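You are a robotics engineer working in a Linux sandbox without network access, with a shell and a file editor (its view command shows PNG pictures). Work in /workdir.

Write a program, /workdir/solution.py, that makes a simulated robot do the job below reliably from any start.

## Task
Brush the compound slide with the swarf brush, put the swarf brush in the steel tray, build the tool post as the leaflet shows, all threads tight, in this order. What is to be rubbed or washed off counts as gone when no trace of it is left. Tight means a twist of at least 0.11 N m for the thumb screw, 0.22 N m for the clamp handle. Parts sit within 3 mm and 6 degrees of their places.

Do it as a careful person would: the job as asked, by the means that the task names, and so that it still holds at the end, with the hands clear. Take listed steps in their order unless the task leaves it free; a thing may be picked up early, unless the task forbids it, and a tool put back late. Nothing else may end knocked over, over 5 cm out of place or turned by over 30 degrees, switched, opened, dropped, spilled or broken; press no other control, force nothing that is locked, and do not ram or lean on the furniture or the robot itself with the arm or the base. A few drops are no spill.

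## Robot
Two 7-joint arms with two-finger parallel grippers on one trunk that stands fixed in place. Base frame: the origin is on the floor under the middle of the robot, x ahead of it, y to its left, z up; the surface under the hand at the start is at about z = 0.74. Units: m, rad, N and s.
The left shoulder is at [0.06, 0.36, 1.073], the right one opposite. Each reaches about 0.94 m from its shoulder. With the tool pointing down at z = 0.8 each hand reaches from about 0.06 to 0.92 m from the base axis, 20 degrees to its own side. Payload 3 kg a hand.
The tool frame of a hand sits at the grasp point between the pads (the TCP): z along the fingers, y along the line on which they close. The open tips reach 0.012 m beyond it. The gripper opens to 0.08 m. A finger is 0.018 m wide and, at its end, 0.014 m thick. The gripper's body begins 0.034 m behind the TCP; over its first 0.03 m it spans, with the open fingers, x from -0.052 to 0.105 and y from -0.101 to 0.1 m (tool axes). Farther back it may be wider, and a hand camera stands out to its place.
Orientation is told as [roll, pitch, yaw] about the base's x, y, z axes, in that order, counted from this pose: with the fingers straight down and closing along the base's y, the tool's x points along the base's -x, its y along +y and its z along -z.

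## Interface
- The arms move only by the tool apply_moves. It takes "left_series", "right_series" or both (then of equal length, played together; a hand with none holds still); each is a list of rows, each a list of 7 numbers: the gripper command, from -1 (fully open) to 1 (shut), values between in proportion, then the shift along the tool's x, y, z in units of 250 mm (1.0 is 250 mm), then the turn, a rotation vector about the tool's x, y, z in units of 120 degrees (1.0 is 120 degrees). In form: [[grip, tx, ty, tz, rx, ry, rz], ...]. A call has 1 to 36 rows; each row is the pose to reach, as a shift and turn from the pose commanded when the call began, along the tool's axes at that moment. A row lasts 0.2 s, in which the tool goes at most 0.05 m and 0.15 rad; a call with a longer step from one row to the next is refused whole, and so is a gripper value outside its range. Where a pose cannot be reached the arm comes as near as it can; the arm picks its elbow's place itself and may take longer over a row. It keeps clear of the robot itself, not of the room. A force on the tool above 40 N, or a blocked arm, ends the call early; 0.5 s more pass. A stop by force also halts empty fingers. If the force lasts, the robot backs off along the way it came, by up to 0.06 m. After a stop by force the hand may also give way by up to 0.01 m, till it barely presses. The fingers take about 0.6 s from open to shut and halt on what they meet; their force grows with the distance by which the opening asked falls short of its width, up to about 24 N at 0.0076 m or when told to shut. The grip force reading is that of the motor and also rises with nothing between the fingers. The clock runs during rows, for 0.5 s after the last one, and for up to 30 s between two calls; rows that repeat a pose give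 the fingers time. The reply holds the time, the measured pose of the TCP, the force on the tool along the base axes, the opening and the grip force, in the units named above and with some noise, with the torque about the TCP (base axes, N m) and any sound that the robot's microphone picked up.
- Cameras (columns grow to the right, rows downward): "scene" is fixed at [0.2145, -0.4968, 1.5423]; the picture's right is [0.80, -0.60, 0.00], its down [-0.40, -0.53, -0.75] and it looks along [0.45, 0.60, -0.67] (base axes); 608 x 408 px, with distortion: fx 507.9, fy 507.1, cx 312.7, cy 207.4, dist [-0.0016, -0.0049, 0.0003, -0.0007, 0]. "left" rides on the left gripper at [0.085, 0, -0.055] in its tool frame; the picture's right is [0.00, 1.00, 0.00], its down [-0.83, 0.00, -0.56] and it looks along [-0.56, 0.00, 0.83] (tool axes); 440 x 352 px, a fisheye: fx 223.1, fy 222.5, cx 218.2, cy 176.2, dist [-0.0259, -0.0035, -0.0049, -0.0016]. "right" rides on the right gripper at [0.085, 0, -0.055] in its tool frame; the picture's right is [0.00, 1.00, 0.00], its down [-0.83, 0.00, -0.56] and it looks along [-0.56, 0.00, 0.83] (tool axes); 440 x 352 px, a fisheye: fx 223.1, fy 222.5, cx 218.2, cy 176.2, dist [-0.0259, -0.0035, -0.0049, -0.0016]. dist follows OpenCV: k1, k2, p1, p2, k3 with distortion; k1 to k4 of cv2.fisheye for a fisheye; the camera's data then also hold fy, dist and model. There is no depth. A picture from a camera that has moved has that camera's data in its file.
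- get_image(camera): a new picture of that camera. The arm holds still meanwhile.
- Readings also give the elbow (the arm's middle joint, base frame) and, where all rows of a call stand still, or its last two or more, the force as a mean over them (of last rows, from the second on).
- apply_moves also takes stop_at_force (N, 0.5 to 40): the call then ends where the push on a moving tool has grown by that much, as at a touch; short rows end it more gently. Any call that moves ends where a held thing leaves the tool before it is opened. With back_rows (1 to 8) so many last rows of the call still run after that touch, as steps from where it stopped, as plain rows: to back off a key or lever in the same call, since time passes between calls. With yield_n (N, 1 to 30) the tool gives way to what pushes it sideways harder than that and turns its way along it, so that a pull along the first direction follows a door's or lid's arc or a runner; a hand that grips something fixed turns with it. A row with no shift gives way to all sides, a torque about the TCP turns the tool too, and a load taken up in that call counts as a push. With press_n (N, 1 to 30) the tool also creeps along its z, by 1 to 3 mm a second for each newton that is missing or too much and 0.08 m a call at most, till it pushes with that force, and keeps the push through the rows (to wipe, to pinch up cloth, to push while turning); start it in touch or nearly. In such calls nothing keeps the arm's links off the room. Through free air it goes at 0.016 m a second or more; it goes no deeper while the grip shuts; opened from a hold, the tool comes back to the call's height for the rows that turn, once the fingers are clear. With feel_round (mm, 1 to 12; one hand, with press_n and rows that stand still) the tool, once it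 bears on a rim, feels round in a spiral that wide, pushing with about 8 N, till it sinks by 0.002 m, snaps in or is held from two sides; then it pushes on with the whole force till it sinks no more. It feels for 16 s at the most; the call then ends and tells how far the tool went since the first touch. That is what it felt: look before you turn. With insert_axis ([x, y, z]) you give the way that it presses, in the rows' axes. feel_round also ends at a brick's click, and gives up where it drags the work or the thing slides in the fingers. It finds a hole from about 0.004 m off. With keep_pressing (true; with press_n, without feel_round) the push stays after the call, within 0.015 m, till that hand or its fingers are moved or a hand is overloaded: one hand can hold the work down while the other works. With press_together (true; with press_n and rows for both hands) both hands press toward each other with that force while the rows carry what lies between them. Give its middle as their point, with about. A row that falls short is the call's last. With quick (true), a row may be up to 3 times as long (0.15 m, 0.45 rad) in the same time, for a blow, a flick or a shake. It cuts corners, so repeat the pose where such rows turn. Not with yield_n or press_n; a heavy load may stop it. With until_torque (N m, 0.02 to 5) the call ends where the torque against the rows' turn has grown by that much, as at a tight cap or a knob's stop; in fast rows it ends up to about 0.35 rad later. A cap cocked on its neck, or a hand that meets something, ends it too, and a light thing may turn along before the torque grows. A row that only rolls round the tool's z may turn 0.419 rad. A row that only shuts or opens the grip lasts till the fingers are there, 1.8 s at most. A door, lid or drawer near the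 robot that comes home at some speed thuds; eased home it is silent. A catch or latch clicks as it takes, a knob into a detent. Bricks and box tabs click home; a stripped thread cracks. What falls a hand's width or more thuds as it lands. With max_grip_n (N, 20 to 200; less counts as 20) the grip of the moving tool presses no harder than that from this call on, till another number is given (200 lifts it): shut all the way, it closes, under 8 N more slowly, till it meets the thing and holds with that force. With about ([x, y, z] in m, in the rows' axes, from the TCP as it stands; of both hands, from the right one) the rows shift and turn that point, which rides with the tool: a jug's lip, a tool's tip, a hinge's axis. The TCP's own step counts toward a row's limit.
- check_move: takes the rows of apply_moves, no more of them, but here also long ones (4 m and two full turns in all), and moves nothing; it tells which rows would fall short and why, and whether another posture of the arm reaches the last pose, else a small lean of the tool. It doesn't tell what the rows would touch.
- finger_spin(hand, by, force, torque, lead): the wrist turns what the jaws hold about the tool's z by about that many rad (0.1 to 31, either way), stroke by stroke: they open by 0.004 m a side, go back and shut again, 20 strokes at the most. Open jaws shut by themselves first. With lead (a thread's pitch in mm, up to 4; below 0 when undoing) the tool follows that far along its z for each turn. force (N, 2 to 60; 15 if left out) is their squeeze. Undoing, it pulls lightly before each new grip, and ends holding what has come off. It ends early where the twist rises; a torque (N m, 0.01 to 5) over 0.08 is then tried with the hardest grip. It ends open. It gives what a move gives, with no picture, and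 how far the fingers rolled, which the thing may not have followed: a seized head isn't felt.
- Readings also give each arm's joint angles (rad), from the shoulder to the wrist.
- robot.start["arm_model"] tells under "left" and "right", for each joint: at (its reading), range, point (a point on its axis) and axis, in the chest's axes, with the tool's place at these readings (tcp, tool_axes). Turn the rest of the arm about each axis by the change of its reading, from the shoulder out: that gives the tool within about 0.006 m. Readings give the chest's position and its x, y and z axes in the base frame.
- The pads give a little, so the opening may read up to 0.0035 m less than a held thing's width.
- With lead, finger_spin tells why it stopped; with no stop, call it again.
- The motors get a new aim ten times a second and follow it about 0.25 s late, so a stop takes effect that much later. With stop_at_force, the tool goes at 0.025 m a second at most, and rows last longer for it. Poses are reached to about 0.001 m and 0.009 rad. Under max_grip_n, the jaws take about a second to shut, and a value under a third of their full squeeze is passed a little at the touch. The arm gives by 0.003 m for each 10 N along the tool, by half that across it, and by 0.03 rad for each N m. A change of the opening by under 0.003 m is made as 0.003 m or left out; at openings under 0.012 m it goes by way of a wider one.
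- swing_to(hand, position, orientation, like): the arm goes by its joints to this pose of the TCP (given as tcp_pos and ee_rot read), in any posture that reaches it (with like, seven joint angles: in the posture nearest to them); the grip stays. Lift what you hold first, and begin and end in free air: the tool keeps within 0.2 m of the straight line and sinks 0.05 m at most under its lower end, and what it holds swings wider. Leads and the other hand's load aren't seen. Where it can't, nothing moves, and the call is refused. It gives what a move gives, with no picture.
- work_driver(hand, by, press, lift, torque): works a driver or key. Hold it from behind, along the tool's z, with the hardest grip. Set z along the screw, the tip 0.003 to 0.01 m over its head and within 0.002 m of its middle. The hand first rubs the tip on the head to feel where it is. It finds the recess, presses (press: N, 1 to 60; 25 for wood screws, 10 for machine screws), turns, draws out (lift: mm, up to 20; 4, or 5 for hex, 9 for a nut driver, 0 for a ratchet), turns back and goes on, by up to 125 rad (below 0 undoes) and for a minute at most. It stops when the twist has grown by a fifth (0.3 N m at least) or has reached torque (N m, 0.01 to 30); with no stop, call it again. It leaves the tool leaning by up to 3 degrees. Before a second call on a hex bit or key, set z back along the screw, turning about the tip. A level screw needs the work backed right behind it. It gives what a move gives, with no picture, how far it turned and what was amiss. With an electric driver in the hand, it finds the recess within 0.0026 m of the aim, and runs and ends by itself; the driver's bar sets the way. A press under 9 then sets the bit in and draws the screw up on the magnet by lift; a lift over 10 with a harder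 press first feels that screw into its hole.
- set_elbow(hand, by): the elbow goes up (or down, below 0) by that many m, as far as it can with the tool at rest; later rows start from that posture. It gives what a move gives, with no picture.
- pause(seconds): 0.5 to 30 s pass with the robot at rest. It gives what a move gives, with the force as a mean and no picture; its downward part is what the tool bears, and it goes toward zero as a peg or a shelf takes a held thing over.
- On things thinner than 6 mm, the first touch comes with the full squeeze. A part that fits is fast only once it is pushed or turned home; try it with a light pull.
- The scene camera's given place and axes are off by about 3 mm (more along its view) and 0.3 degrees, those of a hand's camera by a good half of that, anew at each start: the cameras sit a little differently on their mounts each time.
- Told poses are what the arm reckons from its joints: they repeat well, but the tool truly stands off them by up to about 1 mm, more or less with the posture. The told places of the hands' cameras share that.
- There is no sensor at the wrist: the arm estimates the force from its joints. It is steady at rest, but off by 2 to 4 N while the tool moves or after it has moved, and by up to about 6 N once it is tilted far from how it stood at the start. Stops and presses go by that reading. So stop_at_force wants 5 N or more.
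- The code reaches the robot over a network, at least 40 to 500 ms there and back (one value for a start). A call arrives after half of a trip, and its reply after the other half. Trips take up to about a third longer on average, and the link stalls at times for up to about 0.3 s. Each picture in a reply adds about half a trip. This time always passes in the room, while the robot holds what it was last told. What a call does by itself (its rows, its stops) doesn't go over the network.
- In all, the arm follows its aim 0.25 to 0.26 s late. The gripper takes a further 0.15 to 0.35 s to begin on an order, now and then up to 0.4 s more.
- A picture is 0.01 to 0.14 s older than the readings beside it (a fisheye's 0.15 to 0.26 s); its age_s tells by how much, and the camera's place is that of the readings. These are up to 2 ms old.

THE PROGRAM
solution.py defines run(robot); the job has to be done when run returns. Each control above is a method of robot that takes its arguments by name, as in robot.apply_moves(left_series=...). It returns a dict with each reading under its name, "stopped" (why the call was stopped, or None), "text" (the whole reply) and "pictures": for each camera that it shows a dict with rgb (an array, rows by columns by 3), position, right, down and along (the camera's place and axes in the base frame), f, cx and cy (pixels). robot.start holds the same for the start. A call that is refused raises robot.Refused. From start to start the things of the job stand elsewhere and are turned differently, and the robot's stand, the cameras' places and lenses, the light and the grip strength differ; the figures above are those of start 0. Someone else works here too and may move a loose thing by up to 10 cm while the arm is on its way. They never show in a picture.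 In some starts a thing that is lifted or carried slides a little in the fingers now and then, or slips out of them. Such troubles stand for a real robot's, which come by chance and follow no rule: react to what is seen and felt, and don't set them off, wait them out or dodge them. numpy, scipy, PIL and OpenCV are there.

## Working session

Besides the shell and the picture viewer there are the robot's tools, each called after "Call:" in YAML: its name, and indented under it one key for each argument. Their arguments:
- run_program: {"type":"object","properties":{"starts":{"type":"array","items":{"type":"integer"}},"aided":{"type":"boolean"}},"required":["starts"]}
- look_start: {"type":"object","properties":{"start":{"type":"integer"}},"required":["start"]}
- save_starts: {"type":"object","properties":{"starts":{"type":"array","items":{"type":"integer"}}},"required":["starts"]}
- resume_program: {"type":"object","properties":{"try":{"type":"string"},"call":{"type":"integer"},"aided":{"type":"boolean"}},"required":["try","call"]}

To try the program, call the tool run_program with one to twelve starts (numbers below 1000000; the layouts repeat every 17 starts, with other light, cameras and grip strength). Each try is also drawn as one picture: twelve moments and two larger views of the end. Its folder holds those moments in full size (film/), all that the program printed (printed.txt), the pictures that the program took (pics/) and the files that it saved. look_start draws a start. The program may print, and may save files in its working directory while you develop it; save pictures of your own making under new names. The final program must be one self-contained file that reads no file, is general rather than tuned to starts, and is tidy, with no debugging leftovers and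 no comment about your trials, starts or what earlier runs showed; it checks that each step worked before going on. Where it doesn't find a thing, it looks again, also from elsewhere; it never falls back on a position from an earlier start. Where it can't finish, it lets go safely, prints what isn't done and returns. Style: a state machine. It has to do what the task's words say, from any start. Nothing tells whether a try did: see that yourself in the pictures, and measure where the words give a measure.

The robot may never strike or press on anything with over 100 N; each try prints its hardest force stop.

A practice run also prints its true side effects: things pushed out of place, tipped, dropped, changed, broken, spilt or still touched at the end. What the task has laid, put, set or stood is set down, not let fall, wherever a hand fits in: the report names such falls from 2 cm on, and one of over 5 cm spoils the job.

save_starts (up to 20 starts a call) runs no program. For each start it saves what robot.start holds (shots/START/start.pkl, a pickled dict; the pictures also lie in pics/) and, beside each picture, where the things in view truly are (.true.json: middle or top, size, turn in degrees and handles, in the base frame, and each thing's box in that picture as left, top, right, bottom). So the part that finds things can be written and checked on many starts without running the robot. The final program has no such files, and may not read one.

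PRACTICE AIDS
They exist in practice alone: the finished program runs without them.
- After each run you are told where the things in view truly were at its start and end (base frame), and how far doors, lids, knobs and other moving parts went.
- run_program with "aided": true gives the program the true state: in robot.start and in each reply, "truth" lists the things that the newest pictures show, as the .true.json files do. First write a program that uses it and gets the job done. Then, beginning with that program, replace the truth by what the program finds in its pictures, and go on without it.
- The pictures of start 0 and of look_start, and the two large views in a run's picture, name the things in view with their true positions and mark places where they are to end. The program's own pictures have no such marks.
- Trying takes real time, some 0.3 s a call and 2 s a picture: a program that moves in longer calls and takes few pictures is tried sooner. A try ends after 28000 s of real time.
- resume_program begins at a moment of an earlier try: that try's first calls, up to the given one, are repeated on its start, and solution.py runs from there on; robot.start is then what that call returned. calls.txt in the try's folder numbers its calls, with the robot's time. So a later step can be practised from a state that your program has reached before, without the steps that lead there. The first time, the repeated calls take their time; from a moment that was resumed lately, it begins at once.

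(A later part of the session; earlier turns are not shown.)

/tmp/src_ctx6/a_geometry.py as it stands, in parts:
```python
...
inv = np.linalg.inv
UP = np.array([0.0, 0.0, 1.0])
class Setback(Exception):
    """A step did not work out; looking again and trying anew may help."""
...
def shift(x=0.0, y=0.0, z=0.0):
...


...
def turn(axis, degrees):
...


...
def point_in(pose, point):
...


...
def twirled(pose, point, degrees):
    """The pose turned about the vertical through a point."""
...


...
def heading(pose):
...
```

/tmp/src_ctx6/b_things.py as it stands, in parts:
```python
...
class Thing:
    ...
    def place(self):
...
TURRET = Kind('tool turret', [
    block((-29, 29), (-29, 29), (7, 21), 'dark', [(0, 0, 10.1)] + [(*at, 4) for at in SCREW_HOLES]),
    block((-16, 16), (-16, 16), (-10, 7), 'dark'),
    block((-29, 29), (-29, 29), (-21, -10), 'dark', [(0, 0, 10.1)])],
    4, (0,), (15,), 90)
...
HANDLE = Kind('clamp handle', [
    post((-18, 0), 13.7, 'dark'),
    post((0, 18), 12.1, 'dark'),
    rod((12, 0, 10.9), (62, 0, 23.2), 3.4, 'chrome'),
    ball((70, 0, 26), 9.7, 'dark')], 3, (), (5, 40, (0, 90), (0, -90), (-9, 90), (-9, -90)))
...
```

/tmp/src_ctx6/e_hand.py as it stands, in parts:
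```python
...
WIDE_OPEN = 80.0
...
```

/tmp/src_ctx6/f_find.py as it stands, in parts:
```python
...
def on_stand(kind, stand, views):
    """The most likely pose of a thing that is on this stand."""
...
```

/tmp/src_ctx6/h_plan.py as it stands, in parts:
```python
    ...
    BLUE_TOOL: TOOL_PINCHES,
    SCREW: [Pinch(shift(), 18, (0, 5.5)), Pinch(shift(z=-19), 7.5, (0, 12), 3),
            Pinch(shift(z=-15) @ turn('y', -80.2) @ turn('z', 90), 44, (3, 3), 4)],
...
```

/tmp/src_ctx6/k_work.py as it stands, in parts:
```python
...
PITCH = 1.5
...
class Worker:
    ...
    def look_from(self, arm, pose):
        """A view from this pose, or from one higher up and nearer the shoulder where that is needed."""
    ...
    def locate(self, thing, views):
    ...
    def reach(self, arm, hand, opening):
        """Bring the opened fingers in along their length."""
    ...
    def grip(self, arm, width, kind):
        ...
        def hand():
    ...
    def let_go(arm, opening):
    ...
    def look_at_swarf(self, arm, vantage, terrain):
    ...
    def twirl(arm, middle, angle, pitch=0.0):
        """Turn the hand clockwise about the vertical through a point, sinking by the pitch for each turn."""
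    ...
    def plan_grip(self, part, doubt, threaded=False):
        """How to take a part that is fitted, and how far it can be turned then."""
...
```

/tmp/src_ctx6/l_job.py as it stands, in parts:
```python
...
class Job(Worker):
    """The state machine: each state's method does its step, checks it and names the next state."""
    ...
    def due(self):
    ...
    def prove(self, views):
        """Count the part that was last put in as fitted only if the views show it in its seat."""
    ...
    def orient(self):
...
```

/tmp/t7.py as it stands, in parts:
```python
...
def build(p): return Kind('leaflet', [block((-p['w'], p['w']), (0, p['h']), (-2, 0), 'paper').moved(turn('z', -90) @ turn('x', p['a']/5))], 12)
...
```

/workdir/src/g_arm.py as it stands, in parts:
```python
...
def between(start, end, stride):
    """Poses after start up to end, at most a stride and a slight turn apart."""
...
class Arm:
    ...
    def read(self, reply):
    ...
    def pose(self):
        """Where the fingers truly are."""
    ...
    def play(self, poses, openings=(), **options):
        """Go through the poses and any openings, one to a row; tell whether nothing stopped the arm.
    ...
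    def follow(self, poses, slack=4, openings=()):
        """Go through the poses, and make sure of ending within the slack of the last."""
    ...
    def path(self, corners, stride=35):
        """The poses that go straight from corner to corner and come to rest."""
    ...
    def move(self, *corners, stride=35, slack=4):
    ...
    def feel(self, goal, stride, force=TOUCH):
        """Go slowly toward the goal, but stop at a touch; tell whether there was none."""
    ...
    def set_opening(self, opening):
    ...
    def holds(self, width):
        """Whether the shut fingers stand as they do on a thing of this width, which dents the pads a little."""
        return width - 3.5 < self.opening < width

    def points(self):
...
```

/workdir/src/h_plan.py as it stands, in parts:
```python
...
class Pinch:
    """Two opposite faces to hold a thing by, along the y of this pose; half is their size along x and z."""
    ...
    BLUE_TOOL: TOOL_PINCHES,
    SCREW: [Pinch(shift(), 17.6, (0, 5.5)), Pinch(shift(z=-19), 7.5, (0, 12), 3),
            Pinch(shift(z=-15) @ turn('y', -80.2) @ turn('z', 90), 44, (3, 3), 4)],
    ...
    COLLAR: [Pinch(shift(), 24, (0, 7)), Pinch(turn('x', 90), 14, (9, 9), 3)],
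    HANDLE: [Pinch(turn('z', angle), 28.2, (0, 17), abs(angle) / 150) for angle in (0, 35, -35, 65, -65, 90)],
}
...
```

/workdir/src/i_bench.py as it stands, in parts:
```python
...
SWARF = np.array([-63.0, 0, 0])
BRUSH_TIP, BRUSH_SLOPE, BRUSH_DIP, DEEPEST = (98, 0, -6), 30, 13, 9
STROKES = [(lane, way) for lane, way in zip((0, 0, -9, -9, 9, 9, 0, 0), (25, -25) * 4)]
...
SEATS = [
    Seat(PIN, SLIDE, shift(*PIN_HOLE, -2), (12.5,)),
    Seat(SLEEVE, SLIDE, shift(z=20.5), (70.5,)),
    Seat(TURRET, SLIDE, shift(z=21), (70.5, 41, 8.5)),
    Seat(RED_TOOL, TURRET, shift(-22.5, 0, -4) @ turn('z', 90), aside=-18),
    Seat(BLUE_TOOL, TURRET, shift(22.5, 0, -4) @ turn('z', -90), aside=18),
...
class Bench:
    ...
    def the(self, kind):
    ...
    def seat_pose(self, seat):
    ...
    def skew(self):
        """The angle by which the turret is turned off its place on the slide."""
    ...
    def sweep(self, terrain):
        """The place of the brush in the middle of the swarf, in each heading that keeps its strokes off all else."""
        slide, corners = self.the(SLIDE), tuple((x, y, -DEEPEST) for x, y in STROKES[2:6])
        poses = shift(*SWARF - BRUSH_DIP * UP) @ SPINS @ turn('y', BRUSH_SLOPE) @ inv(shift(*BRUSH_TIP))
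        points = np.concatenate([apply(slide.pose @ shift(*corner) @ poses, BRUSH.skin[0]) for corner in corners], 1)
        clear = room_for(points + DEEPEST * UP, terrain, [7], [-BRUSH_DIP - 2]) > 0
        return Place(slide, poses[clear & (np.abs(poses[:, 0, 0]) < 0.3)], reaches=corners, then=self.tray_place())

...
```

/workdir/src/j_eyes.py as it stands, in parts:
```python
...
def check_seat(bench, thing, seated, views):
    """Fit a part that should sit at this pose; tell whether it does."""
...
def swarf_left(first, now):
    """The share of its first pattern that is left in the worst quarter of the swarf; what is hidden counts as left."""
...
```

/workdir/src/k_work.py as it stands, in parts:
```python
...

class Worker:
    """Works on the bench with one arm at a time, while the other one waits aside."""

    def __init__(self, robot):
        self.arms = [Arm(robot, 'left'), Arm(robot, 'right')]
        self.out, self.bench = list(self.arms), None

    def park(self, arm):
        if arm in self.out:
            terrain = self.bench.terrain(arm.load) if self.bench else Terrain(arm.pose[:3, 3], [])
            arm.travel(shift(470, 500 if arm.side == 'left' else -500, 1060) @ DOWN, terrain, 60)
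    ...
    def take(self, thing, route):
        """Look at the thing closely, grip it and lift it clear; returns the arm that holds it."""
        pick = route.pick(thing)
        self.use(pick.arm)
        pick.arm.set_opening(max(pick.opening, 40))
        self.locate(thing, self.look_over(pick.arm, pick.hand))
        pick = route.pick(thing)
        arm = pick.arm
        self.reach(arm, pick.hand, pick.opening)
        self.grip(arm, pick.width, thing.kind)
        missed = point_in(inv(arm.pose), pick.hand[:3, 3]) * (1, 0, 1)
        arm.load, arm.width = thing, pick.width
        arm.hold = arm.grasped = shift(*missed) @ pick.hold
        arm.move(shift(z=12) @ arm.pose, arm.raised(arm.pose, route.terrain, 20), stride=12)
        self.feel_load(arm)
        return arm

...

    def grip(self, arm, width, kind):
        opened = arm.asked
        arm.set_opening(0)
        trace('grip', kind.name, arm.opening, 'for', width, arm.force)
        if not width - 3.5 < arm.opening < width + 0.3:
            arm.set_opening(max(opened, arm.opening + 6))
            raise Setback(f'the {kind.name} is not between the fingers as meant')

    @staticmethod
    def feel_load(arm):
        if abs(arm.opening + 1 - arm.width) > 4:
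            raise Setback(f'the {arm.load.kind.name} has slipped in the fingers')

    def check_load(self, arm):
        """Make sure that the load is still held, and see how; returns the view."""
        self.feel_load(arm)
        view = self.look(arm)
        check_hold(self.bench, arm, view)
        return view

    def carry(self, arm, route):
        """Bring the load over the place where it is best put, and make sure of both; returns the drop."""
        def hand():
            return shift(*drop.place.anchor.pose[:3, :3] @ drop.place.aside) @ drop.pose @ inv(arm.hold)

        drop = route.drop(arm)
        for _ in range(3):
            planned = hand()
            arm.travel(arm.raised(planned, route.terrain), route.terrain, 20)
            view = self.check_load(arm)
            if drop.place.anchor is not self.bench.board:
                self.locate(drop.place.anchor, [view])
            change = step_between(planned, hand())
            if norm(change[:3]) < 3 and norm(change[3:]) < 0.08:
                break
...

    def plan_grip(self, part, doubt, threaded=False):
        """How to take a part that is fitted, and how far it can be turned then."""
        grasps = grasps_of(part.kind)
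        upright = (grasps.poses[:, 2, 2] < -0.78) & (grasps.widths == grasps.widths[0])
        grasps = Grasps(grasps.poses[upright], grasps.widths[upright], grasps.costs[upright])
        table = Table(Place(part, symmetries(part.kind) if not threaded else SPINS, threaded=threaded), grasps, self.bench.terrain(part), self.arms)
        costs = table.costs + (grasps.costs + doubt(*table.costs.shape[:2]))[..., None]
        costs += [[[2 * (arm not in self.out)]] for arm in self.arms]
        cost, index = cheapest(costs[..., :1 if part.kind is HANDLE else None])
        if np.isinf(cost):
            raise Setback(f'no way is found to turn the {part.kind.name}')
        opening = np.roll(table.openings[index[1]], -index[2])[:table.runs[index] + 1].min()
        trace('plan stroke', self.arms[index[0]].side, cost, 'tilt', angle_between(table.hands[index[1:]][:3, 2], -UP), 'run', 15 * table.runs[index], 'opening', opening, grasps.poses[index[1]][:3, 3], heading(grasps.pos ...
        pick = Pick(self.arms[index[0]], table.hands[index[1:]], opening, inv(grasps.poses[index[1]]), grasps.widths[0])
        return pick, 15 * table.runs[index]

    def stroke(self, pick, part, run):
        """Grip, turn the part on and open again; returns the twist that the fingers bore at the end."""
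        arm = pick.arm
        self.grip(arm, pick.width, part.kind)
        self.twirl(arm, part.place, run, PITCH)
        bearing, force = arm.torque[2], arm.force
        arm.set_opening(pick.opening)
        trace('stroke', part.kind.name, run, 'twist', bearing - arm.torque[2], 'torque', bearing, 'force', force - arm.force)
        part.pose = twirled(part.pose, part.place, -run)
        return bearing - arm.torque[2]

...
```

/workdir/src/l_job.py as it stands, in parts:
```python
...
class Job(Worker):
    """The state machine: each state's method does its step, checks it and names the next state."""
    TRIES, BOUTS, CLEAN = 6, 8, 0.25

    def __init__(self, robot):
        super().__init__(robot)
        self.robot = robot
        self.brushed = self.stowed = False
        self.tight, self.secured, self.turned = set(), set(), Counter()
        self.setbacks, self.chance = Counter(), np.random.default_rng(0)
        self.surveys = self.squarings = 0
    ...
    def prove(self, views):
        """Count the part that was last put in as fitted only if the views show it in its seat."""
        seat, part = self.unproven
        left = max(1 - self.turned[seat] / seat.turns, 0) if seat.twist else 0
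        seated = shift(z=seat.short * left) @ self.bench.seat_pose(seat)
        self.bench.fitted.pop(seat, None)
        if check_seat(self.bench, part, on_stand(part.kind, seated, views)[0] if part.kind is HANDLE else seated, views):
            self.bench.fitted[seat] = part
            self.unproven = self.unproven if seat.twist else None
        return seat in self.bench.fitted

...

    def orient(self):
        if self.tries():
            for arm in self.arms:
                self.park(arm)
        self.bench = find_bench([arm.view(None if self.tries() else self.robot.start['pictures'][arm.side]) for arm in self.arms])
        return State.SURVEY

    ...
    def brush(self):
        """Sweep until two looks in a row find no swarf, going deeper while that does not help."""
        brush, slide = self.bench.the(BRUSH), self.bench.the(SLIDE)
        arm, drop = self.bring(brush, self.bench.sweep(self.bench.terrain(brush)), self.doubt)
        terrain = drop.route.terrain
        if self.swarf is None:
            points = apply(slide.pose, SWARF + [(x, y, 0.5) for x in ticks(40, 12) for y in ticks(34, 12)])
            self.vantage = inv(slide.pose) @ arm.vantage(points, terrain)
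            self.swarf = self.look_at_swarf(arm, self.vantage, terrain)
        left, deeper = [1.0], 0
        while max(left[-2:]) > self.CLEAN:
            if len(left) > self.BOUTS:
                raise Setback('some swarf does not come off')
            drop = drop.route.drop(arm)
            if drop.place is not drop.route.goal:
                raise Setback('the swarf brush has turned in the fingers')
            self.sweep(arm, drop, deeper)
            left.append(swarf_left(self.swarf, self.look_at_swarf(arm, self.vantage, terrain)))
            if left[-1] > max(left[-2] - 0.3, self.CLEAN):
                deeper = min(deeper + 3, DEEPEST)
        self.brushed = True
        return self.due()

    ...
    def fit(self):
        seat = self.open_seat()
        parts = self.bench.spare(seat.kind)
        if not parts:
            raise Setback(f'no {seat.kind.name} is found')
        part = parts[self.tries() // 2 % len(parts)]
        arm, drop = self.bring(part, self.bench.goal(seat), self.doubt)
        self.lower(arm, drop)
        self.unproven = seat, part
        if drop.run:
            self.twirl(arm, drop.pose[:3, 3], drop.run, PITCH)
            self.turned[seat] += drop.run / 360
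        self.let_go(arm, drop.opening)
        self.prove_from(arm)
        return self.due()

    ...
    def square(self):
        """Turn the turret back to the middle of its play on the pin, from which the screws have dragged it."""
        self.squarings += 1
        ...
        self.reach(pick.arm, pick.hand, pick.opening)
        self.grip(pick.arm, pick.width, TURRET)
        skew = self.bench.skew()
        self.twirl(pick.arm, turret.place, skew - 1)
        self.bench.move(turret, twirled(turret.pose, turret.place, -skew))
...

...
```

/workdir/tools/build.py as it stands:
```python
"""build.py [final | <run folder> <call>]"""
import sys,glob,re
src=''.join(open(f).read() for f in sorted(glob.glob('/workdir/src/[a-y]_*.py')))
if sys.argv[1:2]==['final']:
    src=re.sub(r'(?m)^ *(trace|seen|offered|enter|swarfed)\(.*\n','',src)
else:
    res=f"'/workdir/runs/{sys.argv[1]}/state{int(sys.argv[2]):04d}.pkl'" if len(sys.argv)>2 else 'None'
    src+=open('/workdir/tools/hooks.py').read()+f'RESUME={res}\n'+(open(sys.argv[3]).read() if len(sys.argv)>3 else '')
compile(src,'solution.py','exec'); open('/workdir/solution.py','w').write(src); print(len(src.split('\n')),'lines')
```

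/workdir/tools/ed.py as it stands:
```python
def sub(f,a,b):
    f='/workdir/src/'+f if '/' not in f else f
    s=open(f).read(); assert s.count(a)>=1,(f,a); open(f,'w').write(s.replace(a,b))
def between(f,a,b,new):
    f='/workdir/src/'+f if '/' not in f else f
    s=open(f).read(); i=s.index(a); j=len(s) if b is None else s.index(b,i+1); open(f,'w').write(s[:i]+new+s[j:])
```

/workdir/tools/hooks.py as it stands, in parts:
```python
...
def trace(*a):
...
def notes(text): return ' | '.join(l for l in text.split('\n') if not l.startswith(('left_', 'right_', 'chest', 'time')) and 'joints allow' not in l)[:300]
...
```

```bash
cd /workdir; cat > /tmp/e2.py <<'E'
import sys; sys.path.insert(0,'/workdir/tools')
from ed import *
import os; os.chdir('/workdir/src')
sub('h_plan.py',"SCREW: [Pinch(shift(), 17.6, (0, 5.5))","SCREW: [Pinch(shift(), 18, (0, 5.5))")
sub('h_plan.py',"Pinch(turn('z', angle), 28.2, (0, 17)","Pinch(turn('z', angle), 28, (0, 17)")
sub('g_arm.py',"width - 3.5 < self.opening < width\n","width - 3.5 < self.opening < width + 0.3\n")
between('k_work.py',"        self.grip(arm, pick.width, thing.kind)\n        missed","        arm.move(shift(z=12) @ arm.pose, arm.raised",'''        arm.set_opening(0)
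        trace('grip', thing.kind.name, arm.opening, 'for', pick.width, arm.force)
        missed = point_in(inv(arm.pose), pick.hand[:3, 3]) * (1, 0, 1)
        arm.square = arm.holds(pick.width)
        if not arm.square and (arm.opening < 3 or abs(arm.opening - pick.width) > 8 or not arm.feel(shift(z=6) @ arm.pose, 2, 16)):
            raise Setback(f'the {thing.kind.name} is not between the fingers as meant')
        arm.load, arm.width = thing, pick.width if arm.square else arm.opening + 1
        arm.hold = arm.grasped = shift(*missed) @ pick.hold
''')
between('k_work.py',"    def grip(self, arm, width, kind):","    @staticmethod\n    def feel_load","")
between('k_work.py',"    @staticmethod\n    def twirl(arm","    def plan_grip(",'')
between('k_work.py',"    def stroke(self, pick, part, run):",None,'''    @staticmethod
    def grip_anew(pick, part, turned=0.0):
        """Shut the fingers at the pick, to which they go back, opened, if they have turned a round part from there."""
        arm, back = pick.arm, spiral(pick.hand, part.place, turned)[::-1] if turned else []
        arm.follow([*back, pick.hand, pick.hand], 4, [pick.opening] * (len(back) + 1) + [0])
        trace('grip', part.kind.name, arm.opening, arm.force)
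        if not arm.holds(pick.width):
            raise Setback(f'the {part.kind.name} is not between the fingers as meant')

    @staticmethod
    def stroke(arm, part, run, twist):
        """Turn the gripped part on by the run, or until it resists with the twist; returns the angle and whether it does."""
        start = arm.pose
        free = arm.play(spiral(start, part.place, run, PITCH), until_torque=twist)
        angle = (90 - heading(arm.pose @ inv(start))) % 360 - 90
        part.pose = shift(z=-PITCH * angle / 360) @ twirled(part.pose, part.place, -angle)
        trace('stroke', part.kind.name, twist, run, angle, 'torque', arm.torque, 'force', arm.force, arm.stopped)
        return angle, not free
''')
sub('k_work.py','''

class Worker:''','''

def spiral(hand, middle, angle, pitch=0.0):
    """Poses that turn the hand clockwise about the vertical through a point, sinking by the pitch for each turn."""
    angles = np.linspace(0, angle, int(abs(angle) // (21 if hand[2, 2] < -0.9999 else 8)) + 2)[1:]
    return [shift(z=-pitch * part / 360) @ twirled(hand, middle, -part) for part in angles]


class Worker:''')
sub('l_job.py',"self.twirl(arm, drop.pose[:3, 3], drop.run, PITCH)\n            self.turned[seat] += drop.run / 360","self.turned[seat] += self.stroke(arm, part, drop.run, seat.twist)[0] / 360")
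sub('l_job.py',"""        self.grip(pick.arm, pick.width, TURRET)
""","""        self.grip_anew(pick, turret)
""")
sub('l_job.py',"self.twirl(pick.arm, turret.place, skew - 1)","pick.arm.follow(spiral(pick.arm.pose, turret.place, skew - 1))")
between('l_job.py',"        left, deeper = [1.0], 0","        self.brushed = True",'''        left = [1.0]
        for deeper in DIPS:
            drop = drop.route.drop(arm)
            if drop.place is not drop.route.goal:
                raise Setback('the swarf brush has turned in the fingers')
            self.sweep(arm, drop, deeper)
            left.append(swarf_left(self.swarf, self.look_at_swarf(arm, self.vantage, terrain)))
            if max(left[-2:]) < 0.3:
                break
        if left[-1] > 0.6 or left[-2] - left[-1] > 0.3:
            raise Setback('some swarf does not come off')
''')
sub('l_job.py',"TRIES, BOUTS, CLEAN = 6, 8, 0.25","TRIES = 6")
sub('l_job.py',"Sweep until two looks in a row find no swarf, going deeper while that does not help.","Sweep ever deeper until two looks in a row find no swarf, or only the slide's own pattern stays.")
sub('i_bench.py',"BRUSH_TIP, BRUSH_SLOPE, BRUSH_DIP, DEEPEST = (98, 0, -6), 30, 13, 9","BRUSH_TIP, BRUSH_SLOPE, BRUSH_DIP, DIPS = (98, 0, -6), 30, 13, (0, 0, 3, 6, 9, 9)")
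sub('i_bench.py',"(x, y, -DEEPEST)","(x, y, -DIPS[-1])")
sub('i_bench.py',"points + DEEPEST * UP","points + DIPS[-1] * UP")
between('l_job.py',"        self.bench.fitted.pop(seat, None)","    def orient(self):",'''        poses = [twirled(seated, seated[:3, 3], heading(inv(seated) @ part.pose)), on_stand(HANDLE, seated, views)[0]] if part.kind is HANDLE else [seated]
        self.bench.fitted.pop(seat, None)
        if any(check_seat(self.bench, part, pose, views) for pose in poses):
            self.bench.fitted[seat] = part
            self.unproven = self.unproven if seat.twist else None
        return seat in self.bench.fitted

    def prove_from(self, arm):
        """Prove the part from where the hand is, and from either side of that if it must be."""
        seat, part = self.unproven
        above, views = arm.pose, [self.look_from(arm, arm.pose)]
        if seat in self.bench.fitted:
            self.locate(self.bench.the(TURRET), views)
        if not self.prove(views):
            arm.set_opening(WIDE_OPEN)
            if not self.prove(views + [self.look_from(arm, shift(z=30) @ above @ shift(y=way)) for way in (60, -60)]):
                raise Setback(f'the {part.kind.name} does not sit in its place')

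''')
E
python3 /tmp/e2.py; cat > /tmp/x3.py <<'E'

def _screw_down(self):
    seat, screw = self.unproven
    screw.pose = shift(z=self.bench.seat_pose(seat)[2, 3] + 2 - screw.place[2]) @ screw.pose
    pick, run = self.plan_grip(screw, self.doubt, threaded=True)
    arm = pick.arm
    self.reach(arm, pick.hand, pick.opening)
    angle = 0; after = [0.13, 0.13, 0.17, 0.21, 0.26, 0.13]; n = 0
    while after and n < 28:
        n += 1
        self.grip_anew(pick, screw, angle)
        angle, met = self.stroke(arm, screw, run, after[0])
        self.turned[seat] += angle / 360
        trace('   turned', self.turned[seat], notes(arm.text) if met else '')
        if self.turned[seat] > 4.3 or met and self.turned[seat] > 3.7: after.pop(0)
    for tw in (0.06, 0.1, 0.13, 0.16):
        self.grip_anew(pick, screw, angle)
        a, met = self.stroke(arm, screw, -25, tw); angle = 0
        arm.set_opening(pick.opening)
    self.let_go(arm, pick.opening)
    self.prove_from(arm)
    trace('skew', self.bench.skew())
    self.tight.add(seat); self.unproven = None
    return self.due()

def _clamp(self):
    seat, handle = self.unproven
    after = [0.28, 0.28, 0.4]; n = 0
    while after and n < 16:
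        n += 1
        pick, run = self.plan_grip(handle, self.doubt, threaded=True)
        self.reach(pick.arm, pick.hand, pick.opening)
        self.grip_anew(pick, handle)
        angle, met = self.stroke(pick.arm, handle, run if len(after) == 3 else min(run, 45), after[0])
        self.turned[seat] += angle / 360
        self.let_go(pick.arm, pick.opening)
        meant = handle.pose
        self.prove_from(pick.arm)
        lag = heading(inv(meant) @ handle.pose)
        trace('lever lag', lag, 'turned', self.turned[seat], 'skew', self.bench.skew())
        if met or lag > 15: after.pop(0)
    self.tight.add(seat); self.unproven = None
    return self.due()

def experiment(job):
    job.run()
Job.screw_down, Job.clamp = _screw_down, _clamp
SEATS[:] = [s for i, s in enumerate(SEATS) if i not in (4, 6, 7, 8)]
_init = Job.__init__
def _i(self, robot):
    _init(self, robot); self.brushed = self.stowed = True
Job.__init__ = _i
E
python3 - <<'E'
import re
s=open('/workdir/tools/build.py').read()
s=s.replace('''if len(sys.argv)>2 else 'None\'''','''if len(sys.argv)>2 and sys.argv[1]!='-' else 'None\'''')
open('/workdir/tools/build.py','w').write(s)
E
python3 tools/build.py - 0 /tmp/x3.py; grep -n "self.grip(\|twirl(\|swing_back\|DEEPEST" src/*.py; cat tools/plan.py
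```

```text
2384 lines
src/l_job.py:199:            self.swing_back(pick, screw, run)
exec(open('/workdir/tools/dev.py').read())
TRACE=False
nod=lambda *s: np.zeros(s)
def one(L):
    b,arms=bench_of(L); out=[]; t0=time.time()
    def bring(th,goal,keep=False):
        s=th.kind.name.split()[-1 if th.kind not in(RED_TOOL,BLUE_TOOL) else 0][:3]+':'; p0=point_in(inv(b.board.pose),th.place).round().astype(int).tolist()
        try:
            for hop in range(4):
                T=b.terrain(th); R=Route(th.kind,goal,b.stops(th,T),T,arms,nod)
                p=R.pick(th); arm,G,hand,w=p.arm,inv(p.hold),p.hand,p.width; arm.load=th; arm.hold=inv(G); arm.width=w
                c=appraise(hand[None],np.array([w]),T,[arm])[0][0,0]
                d=R.drop(arm); place,pose=d.place,d.local; th.pose=place.anchor.pose@pose; h2=th.pose@G; arm.load=None
                c2=appraise(h2[None],np.array([w]),T,[arm])[0][0,0]
                s+=f"{arm.side[0]}{angle_between(hand[:3,2],-UP):.0f}/{angle_between(h2[:3,2],-UP):.0f}"+(f"({c:.0f},{c2:.0f})" if max(c,c2)>3 else '')+('' if w==PINCHES[th.kind][0].width else f'w{w:.0f}')+(f'^{d.lift}' if d.lift else '')+('' if place is goal else '>S>' if place.catches else '>F>')
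                if place is goal: break
        except Setback as e: s+='FAIL'+str(e)[:8]+str(p0); th.pose=goal.anchor.pose@goal.poses[0]
        out.append(s)
    br=b.the(BRUSH); p=br.pose; bring(br,b.sweep(b.terrain(br))); br.pose=p; bring(br,b.tray_place())
    for seat in SEATS:
        th=b.spare(seat.kind)[0]; bring(th,b.goal(seat)); b.fitted[seat]=th
        if seat.kind is TURRET: th.pose=b.seat_pose(seat)
        if seat.twist:
            T=b.terrain(th); t=Table(Place(th,SPINS,threaded=True),grasps_of(th.kind),T,arms); c,i=cheapest((t.costs+grasps_of(th.kind).costs[:,None])[:,:,:(1 if seat.kind is HANDLE else 24)])
            out[-1]+=f'[{t.runs[i]*15}@{angle_between(t.hands[i[1:]][:3,2],-UP):.0f},{c:.0f}]'; th.pose=b.seat_pose(seat)
    print(f'L{L} {time.time()-t0:.0f}s',' '.join(out),flush=True)
from multiprocessing import Pool
cv2.setNumThreads(1)
t=time.time(); print({k.name:len(grasps_of(k).poses) for k in PINCHES},time.time()-t)
Pool(2).map(one,list(map(int,sys.argv[1].split(','))) if len(sys.argv)>1 else range(17),1)
```

```bash
cd /workdir; python3 - <<'E'
import sys; sys.path.insert(0,'/workdir/tools')
from ed import *
import os; os.chdir('/workdir/src')
sub('k_work.py',"        start = arm.pose\n        free = arm.play(spiral(start, part.place, run","        start, before = arm.pose, part.pose\n        free = arm.play(spiral(start, part.place, run")
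sub('k_work.py',"twirled(part.pose, part.place, -angle)\n        trace('stroke'","twirled(before, before[:3, 3], -angle)\n        trace('stroke'")
E
sed -i 's/arm.width=w$/arm.width=w; arm.square=True/' tools/plan.py; python3 tools/build.py - 0 /tmp/x3.py; export OMP_NUM_THREADS=1 OPENBLAS_NUM_THREADS=1; (nice -n 19 python3 tools/plan.py > /tmp/plan.txt 2>&1 &)
```

```text
2384 lines
```

Call:
run_program:
  starts: [0,5,10,12]
  aided: true

```text
start 0: the program ran to its end; ended at 1376 s after 591 calls; force stops 0; side effects: none; picture: runs/028_start0/film.png
truly, at the start (base frame, m): swarf brush middle [0.66, 0.3, 0.768], turned -90.0 degrees; compound slide middle [0.77, 0.074, 0.803], turned -90.0 degrees; post tray top [0.745, 0.437, 0.759], turned -90.0 degrees; index pin middle [0.626, -0.073, 0.765], turned -56.0 degrees; centre sleeve middle [0.771, -0.24, 0.776], turned 130.0 degrees; tool turret middle [0.853, 0.29, 0.776], turned -174.0 degrees; blue turning tool middle [0.783, 0.347, 0.768], turned -90.0 degrees; red turning tool middle [0.782, -0.085, 0.768], turned 90.0 degrees; thrust washer middle [0.66, -0.143, 0.764], turned -90.0 degrees; spacing collar middle [0.66, -0.232, 0.762], turned -120.0 degrees; thumb screw middle [0.871, -0.027, 0.762], turned -71.0 degrees; thumb screw middle [0.599, -0.172, 0.756], turned 123.0 degrees; thumb screw middle [0.628, 0.019, 0.762], turned 149.0 degrees; thumb screw middle [0.749, 0.269, 0.762], turned 117.0 degrees; clamp handle middle [0.8, -0.16, 0.781], turned 0.0 degrees; green brush bristles middle [0.66, 0.199, 0.769], turned to 0.6 degrees (shut 0.0, open 50.0)
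truly, at the end (base frame, m): swarf brush middle [0.66, 0.3, 0.768], turned -90.0 degrees; compound slide middle [0.77, 0.074, 0.803], turned -90.0 degrees; post tray top [0.745, 0.437, 0.759], turned -90.0 degrees; tool turret middle [0.771, 0.134, 0.802], turned -178.0 degrees; blue turning tool middle [0.783, 0.347, 0.768], turned -90.0 degrees; red turning tool middle [0.774, 0.11, 0.798], turned 95.0 degrees; thrust washer middle [0.77, 0.134, 0.825], turned -90.0 degrees; spacing collar middle [0.77, 0.135, 0.834], turned -82.0 degrees; thumb screw middle [0.871, -0.027, 0.762], turned -71.0 degrees; thumb screw middle [0.66, 0.136, 0.776], turned -165.0 degrees; thumb screw middle [0.628, 0.018, 0.762], turned 149.0 degrees; thumb screw middle [0.747, 0.155, 0.825], turned -166.0 degrees; clamp handle middle [0.737, 0.134, 0.869], turned -179.0 degrees; steel tray middle [0.745, 0.437, 0.764], turned -90.0 degrees
truly, parts that move: green brush bristles turns from 0 (shut) to 50 (open) degrees: 0.6 at the start, 0.6 to 0.6 on the way, 0.6 at the end
screw_down: a move was refused: row 1 steps farther than a row can; nothing moved
Not done: a red tool has shifted

start 5: the program ran to its end; ended at 1227 s after 552 calls; force stops 0; side effects: none; picture: runs/028_start5/film.png
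truly, at the start (base frame, m): swarf brush middle [0.66, 0.3, 0.768], turned -90.0 degrees; compound slide middle [0.77, 0.074, 0.803], turned -90.0 degrees; post tray top [0.745, 0.437, 0.759], turned -90.0 degrees; centre sleeve middle [0.874, 0.077, 0.776], turned -131.0 degrees; tool turret middle [0.851, 0.245, 0.776], turned -26.0 degrees; blue turning tool middle [0.783, 0.347, 0.768], turned -90.0 degrees; red turning tool middle [0.782, -0.085, 0.768], turned 90.0 degrees; thrust washer middle [0.66, -0.143, 0.764], turned -90.0 degrees; spacing collar middle [0.708, 0.011, 0.762], turned 6.0 degrees; thumb screw middle [0.597, 0.018, 0.755], turned 175.0 degrees; thumb screw middle [0.589, -0.182, 0.747], turned -146.0 degrees; thumb screw middle [0.717, -0.114, 0.762], turned -142.0 degrees; thumb screw middle [0.857, -0.303, 0.747], turned 58.0 degrees; clamp handle middle [0.8, -0.16, 0.781], turned 0.0 degrees; green brush bristles middle [0.66, 0.199, 0.769], turned to 0.6 degrees (shut 0.0, open 50.0)
truly, at the end (base frame, m): swarf brush middle [0.66, 0.3, 0.768], turned -90.0 degrees; compound slide middle [0.77, 0.074, 0.803], turned -90.0 degrees; post tray top [0.745, 0.437, 0.759], turned -90.0 degrees; tool turret middle [0.771, 0.133, 0.802], turned 0.0 degrees; blue turning tool middle [0.783, 0.347, 0.768], turned -90.0 degrees; red turning tool middle [0.767, 0.107, 0.798], turned 93.0 degrees; thrust washer middle [0.77, 0.134, 0.825], turned -112.0 degrees; spacing collar middle [0.77, 0.134, 0.834], turned -28.0 degrees; thumb screw middle [0.66, 0.136, 0.776], turned -165.0 degrees; thumb screw middle [0.748, 0.156, 0.825], turned 171.0 degrees; thumb screw middle [0.717, -0.114, 0.762], turned -143.0 degrees; thumb screw middle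 [0.857, -0.303, 0.747], turned 58.0 degrees; clamp handle middle [0.797, 0.154, 0.868], turned 37.0 degrees; steel tray middle [0.745, 0.437, 0.764], turned -90.0 degrees
truly, parts that move: green brush bristles turns from 0 (shut) to 50 (open) degrees: 0.6 at the start, 0.6 to 0.6 on the way, 0.6 at the end
screw_down: a move was refused: row 1 steps farther than a row can; nothing moved
Not done: a red tool has shifted

start 10: the program ran to its end; ended at 1773 s after 751 calls; force stops 0; side effects: none; picture: runs/028_start10/film.png
truly, at the start (base frame, m): swarf brush middle [0.66, 0.301, 0.768], turned -90.0 degrees; compound slide middle [0.77, 0.074, 0.803], turned -90.0 degrees; post tray top [0.745, 0.437, 0.759], turned -90.0 degrees; index pin middle [0.62, 0.201, 0.765], turned -140.0 degrees; centre sleeve middle [0.792, -0.241, 0.776], turned 86.0 degrees; tool turret middle [0.845, 0.282, 0.776], turned 5.0 degrees; blue turning tool middle [0.783, 0.347, 0.768], turned -90.0 degrees; red turning tool middle [0.782, -0.085, 0.768], turned 90.0 degrees; thrust washer middle [0.66, -0.143, 0.764], turned -90.0 degrees; spacing collar middle [0.62, -0.037, 0.762], turned 103.0 degrees; thumb screw middle [0.836, 0.004, 0.762], turned -8.0 degrees; thumb screw middle [0.749, -0.053, 0.762], turned 149.0 degrees; thumb screw middle [0.727, 0.275, 0.762], turned 95.0 degrees; thumb screw middle [0.717, -0.143, 0.762], turned 131.0 degrees; clamp handle middle [0.8, -0.16, 0.781], turned 0.0 degrees
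truly, at the end (base frame, m): swarf brush middle [0.66, 0.301, 0.768], turned -90.0 degrees; compound slide middle [0.77, 0.074, 0.803], turned -90.0 degrees; post tray top [0.745, 0.437, 0.759], turned -90.0 degrees; tool turret middle [0.769, 0.134, 0.802], turned 1.0 degrees; blue turning tool middle [0.783, 0.347, 0.768], turned -90.0 degrees; red turning tool middle [0.767, 0.109, 0.798], turned 91.0 degrees; thrust washer middle [0.769, 0.135, 0.825], turned -105.0 degrees; spacing collar middle [0.769, 0.135, 0.834], turned 40.0 degrees; thumb screw middle [0.836, 0.005, 0.762], turned 41.0 degrees; thumb screw middle [0.747, 0.156, 0.825], turned -176.0 degrees; thumb screw middle [0.746, 0.256, 0.762], turned 26.0 degrees; thumb screw middle [0.711, -0.147, 0.762], turned -155.0 degrees; clamp handle middle [0.845, 0.121, 0.767], turned 148.0 degrees; steel tray middle [0.745, 0.437, 0.764], turned -90.0 degrees
truly, parts that move: green brush bristles turns from 0 (shut) to 50 (open) degrees: 0.6 at the start, 0.6 to 0.6 on the way, 0.6 at the end
fit: the index pin does not find its way in
fit: the left arm was held up: stopped in row 7 (left hand): the held thing left the tool; the commanded pose is now the measured one
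fit: the thrust washer does not go down to its place
fit: the clamp handle does not sit in its place
fit: no way is found to bring the clamp handle to its place
fit: no way is found to bring the clamp handle to its place
fit: no way is found to bring the clamp handle to its place
fit: no way is found to bring the clamp handle to its place
fit: no way is found to bring the clamp handle to its place
Not done: fit a clamp handle; tighten a clamp handle

start 12: the program ran to its end; ended at 971 s after 388 calls; force stops 0; side effects: none; picture: runs/028_start12/film.png
truly, at the start (base frame, m): swarf brush middle [0.66, 0.2, 0.768], turned -90.0 degrees; compound slide middle [0.77, -0.026, 0.803], turned -90.0 degrees; post tray top [0.745, 0.337, 0.759], turned -90.0 degrees; index pin middle [0.684, -0.193, 0.765], turned 108.0 degrees; centre sleeve middle [0.622, 0.07, 0.776], turned 160.0 degrees; tool turret middle [0.84, 0.181, 0.776], turned -54.0 degrees; blue turning tool middle [0.783, 0.247, 0.768], turned -90.0 degrees; red turning tool middle [0.782, -0.185, 0.768], turned 90.0 degrees; thrust washer middle [0.66, -0.243, 0.764], turned -90.0 degrees; spacing collar middle [0.592, -0.168, 0.747], turned 166.0 degrees; thumb screw middle [0.615, 0.031, 0.762], turned -139.0 degrees; thumb screw middle [0.596, 0.178, 0.756], turned 159.0 degrees; thumb screw middle [0.614, -0.132, 0.761], turned -166.0 degrees; thumb screw middle [0.708, -0.24, 0.762], turned 27.0 degrees; clamp handle middle [0.8, -0.26, 0.781], turned 0.0 degrees
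truly, at the end (base frame, m): swarf brush middle [0.66, 0.2, 0.768], turned -90.0 degrees; compound slide middle [0.77, -0.026, 0.803], turned -90.0 degrees; post tray top [0.745, 0.337, 0.759], turned -90.0 degrees; tool turret middle [0.771, 0.034, 0.802], turned -90.0 degrees; blue turning tool middle [0.783, 0.247, 0.768], turned -90.0 degrees; red turning tool middle [0.771, 0.01, 0.798], turned 93.0 degrees; thrust washer middle [0.77, 0.034, 0.825], turned 96.0 degrees; spacing collar middle [0.592, -0.168, 0.747], turned 166.0 degrees; thumb screw middle [0.615, 0.031, 0.762], turned -139.0 degrees; thumb screw middle [0.661, 0.036, 0.776], turned -133.0 degrees; thumb screw middle [0.614, -0.134, 0.761], turned -129.0 degrees; thumb screw middle [0.749, 0.056, 0.825], turned -90.0 degrees; clamp handle middle [0.801, -0.26, 0.778], turned 0.0 degrees; steel tray middle [0.745, 0.337, 0.764], turned -90.0 degrees
truly, parts that move: green brush bristles turns from 0 (shut) to 50 (open) degrees: 0.6 at the start, 0.6 to 0.6 on the way, 0.6 at the end
fit: no way is found to bring the spacing collar to its place
fit: no way is found to bring the spacing collar to its place
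fit: no way is found to bring the spacing collar to its place
survey: the left arm was held up: it fell short
survey: a move was refused: row 1 steps farther than a row can; nothing moved
survey: a move was refused: row 1 steps farther than a row can; nothing moved
Not done: fit a spacing collar; fit a clamp handle; tighten a clamp handle
```

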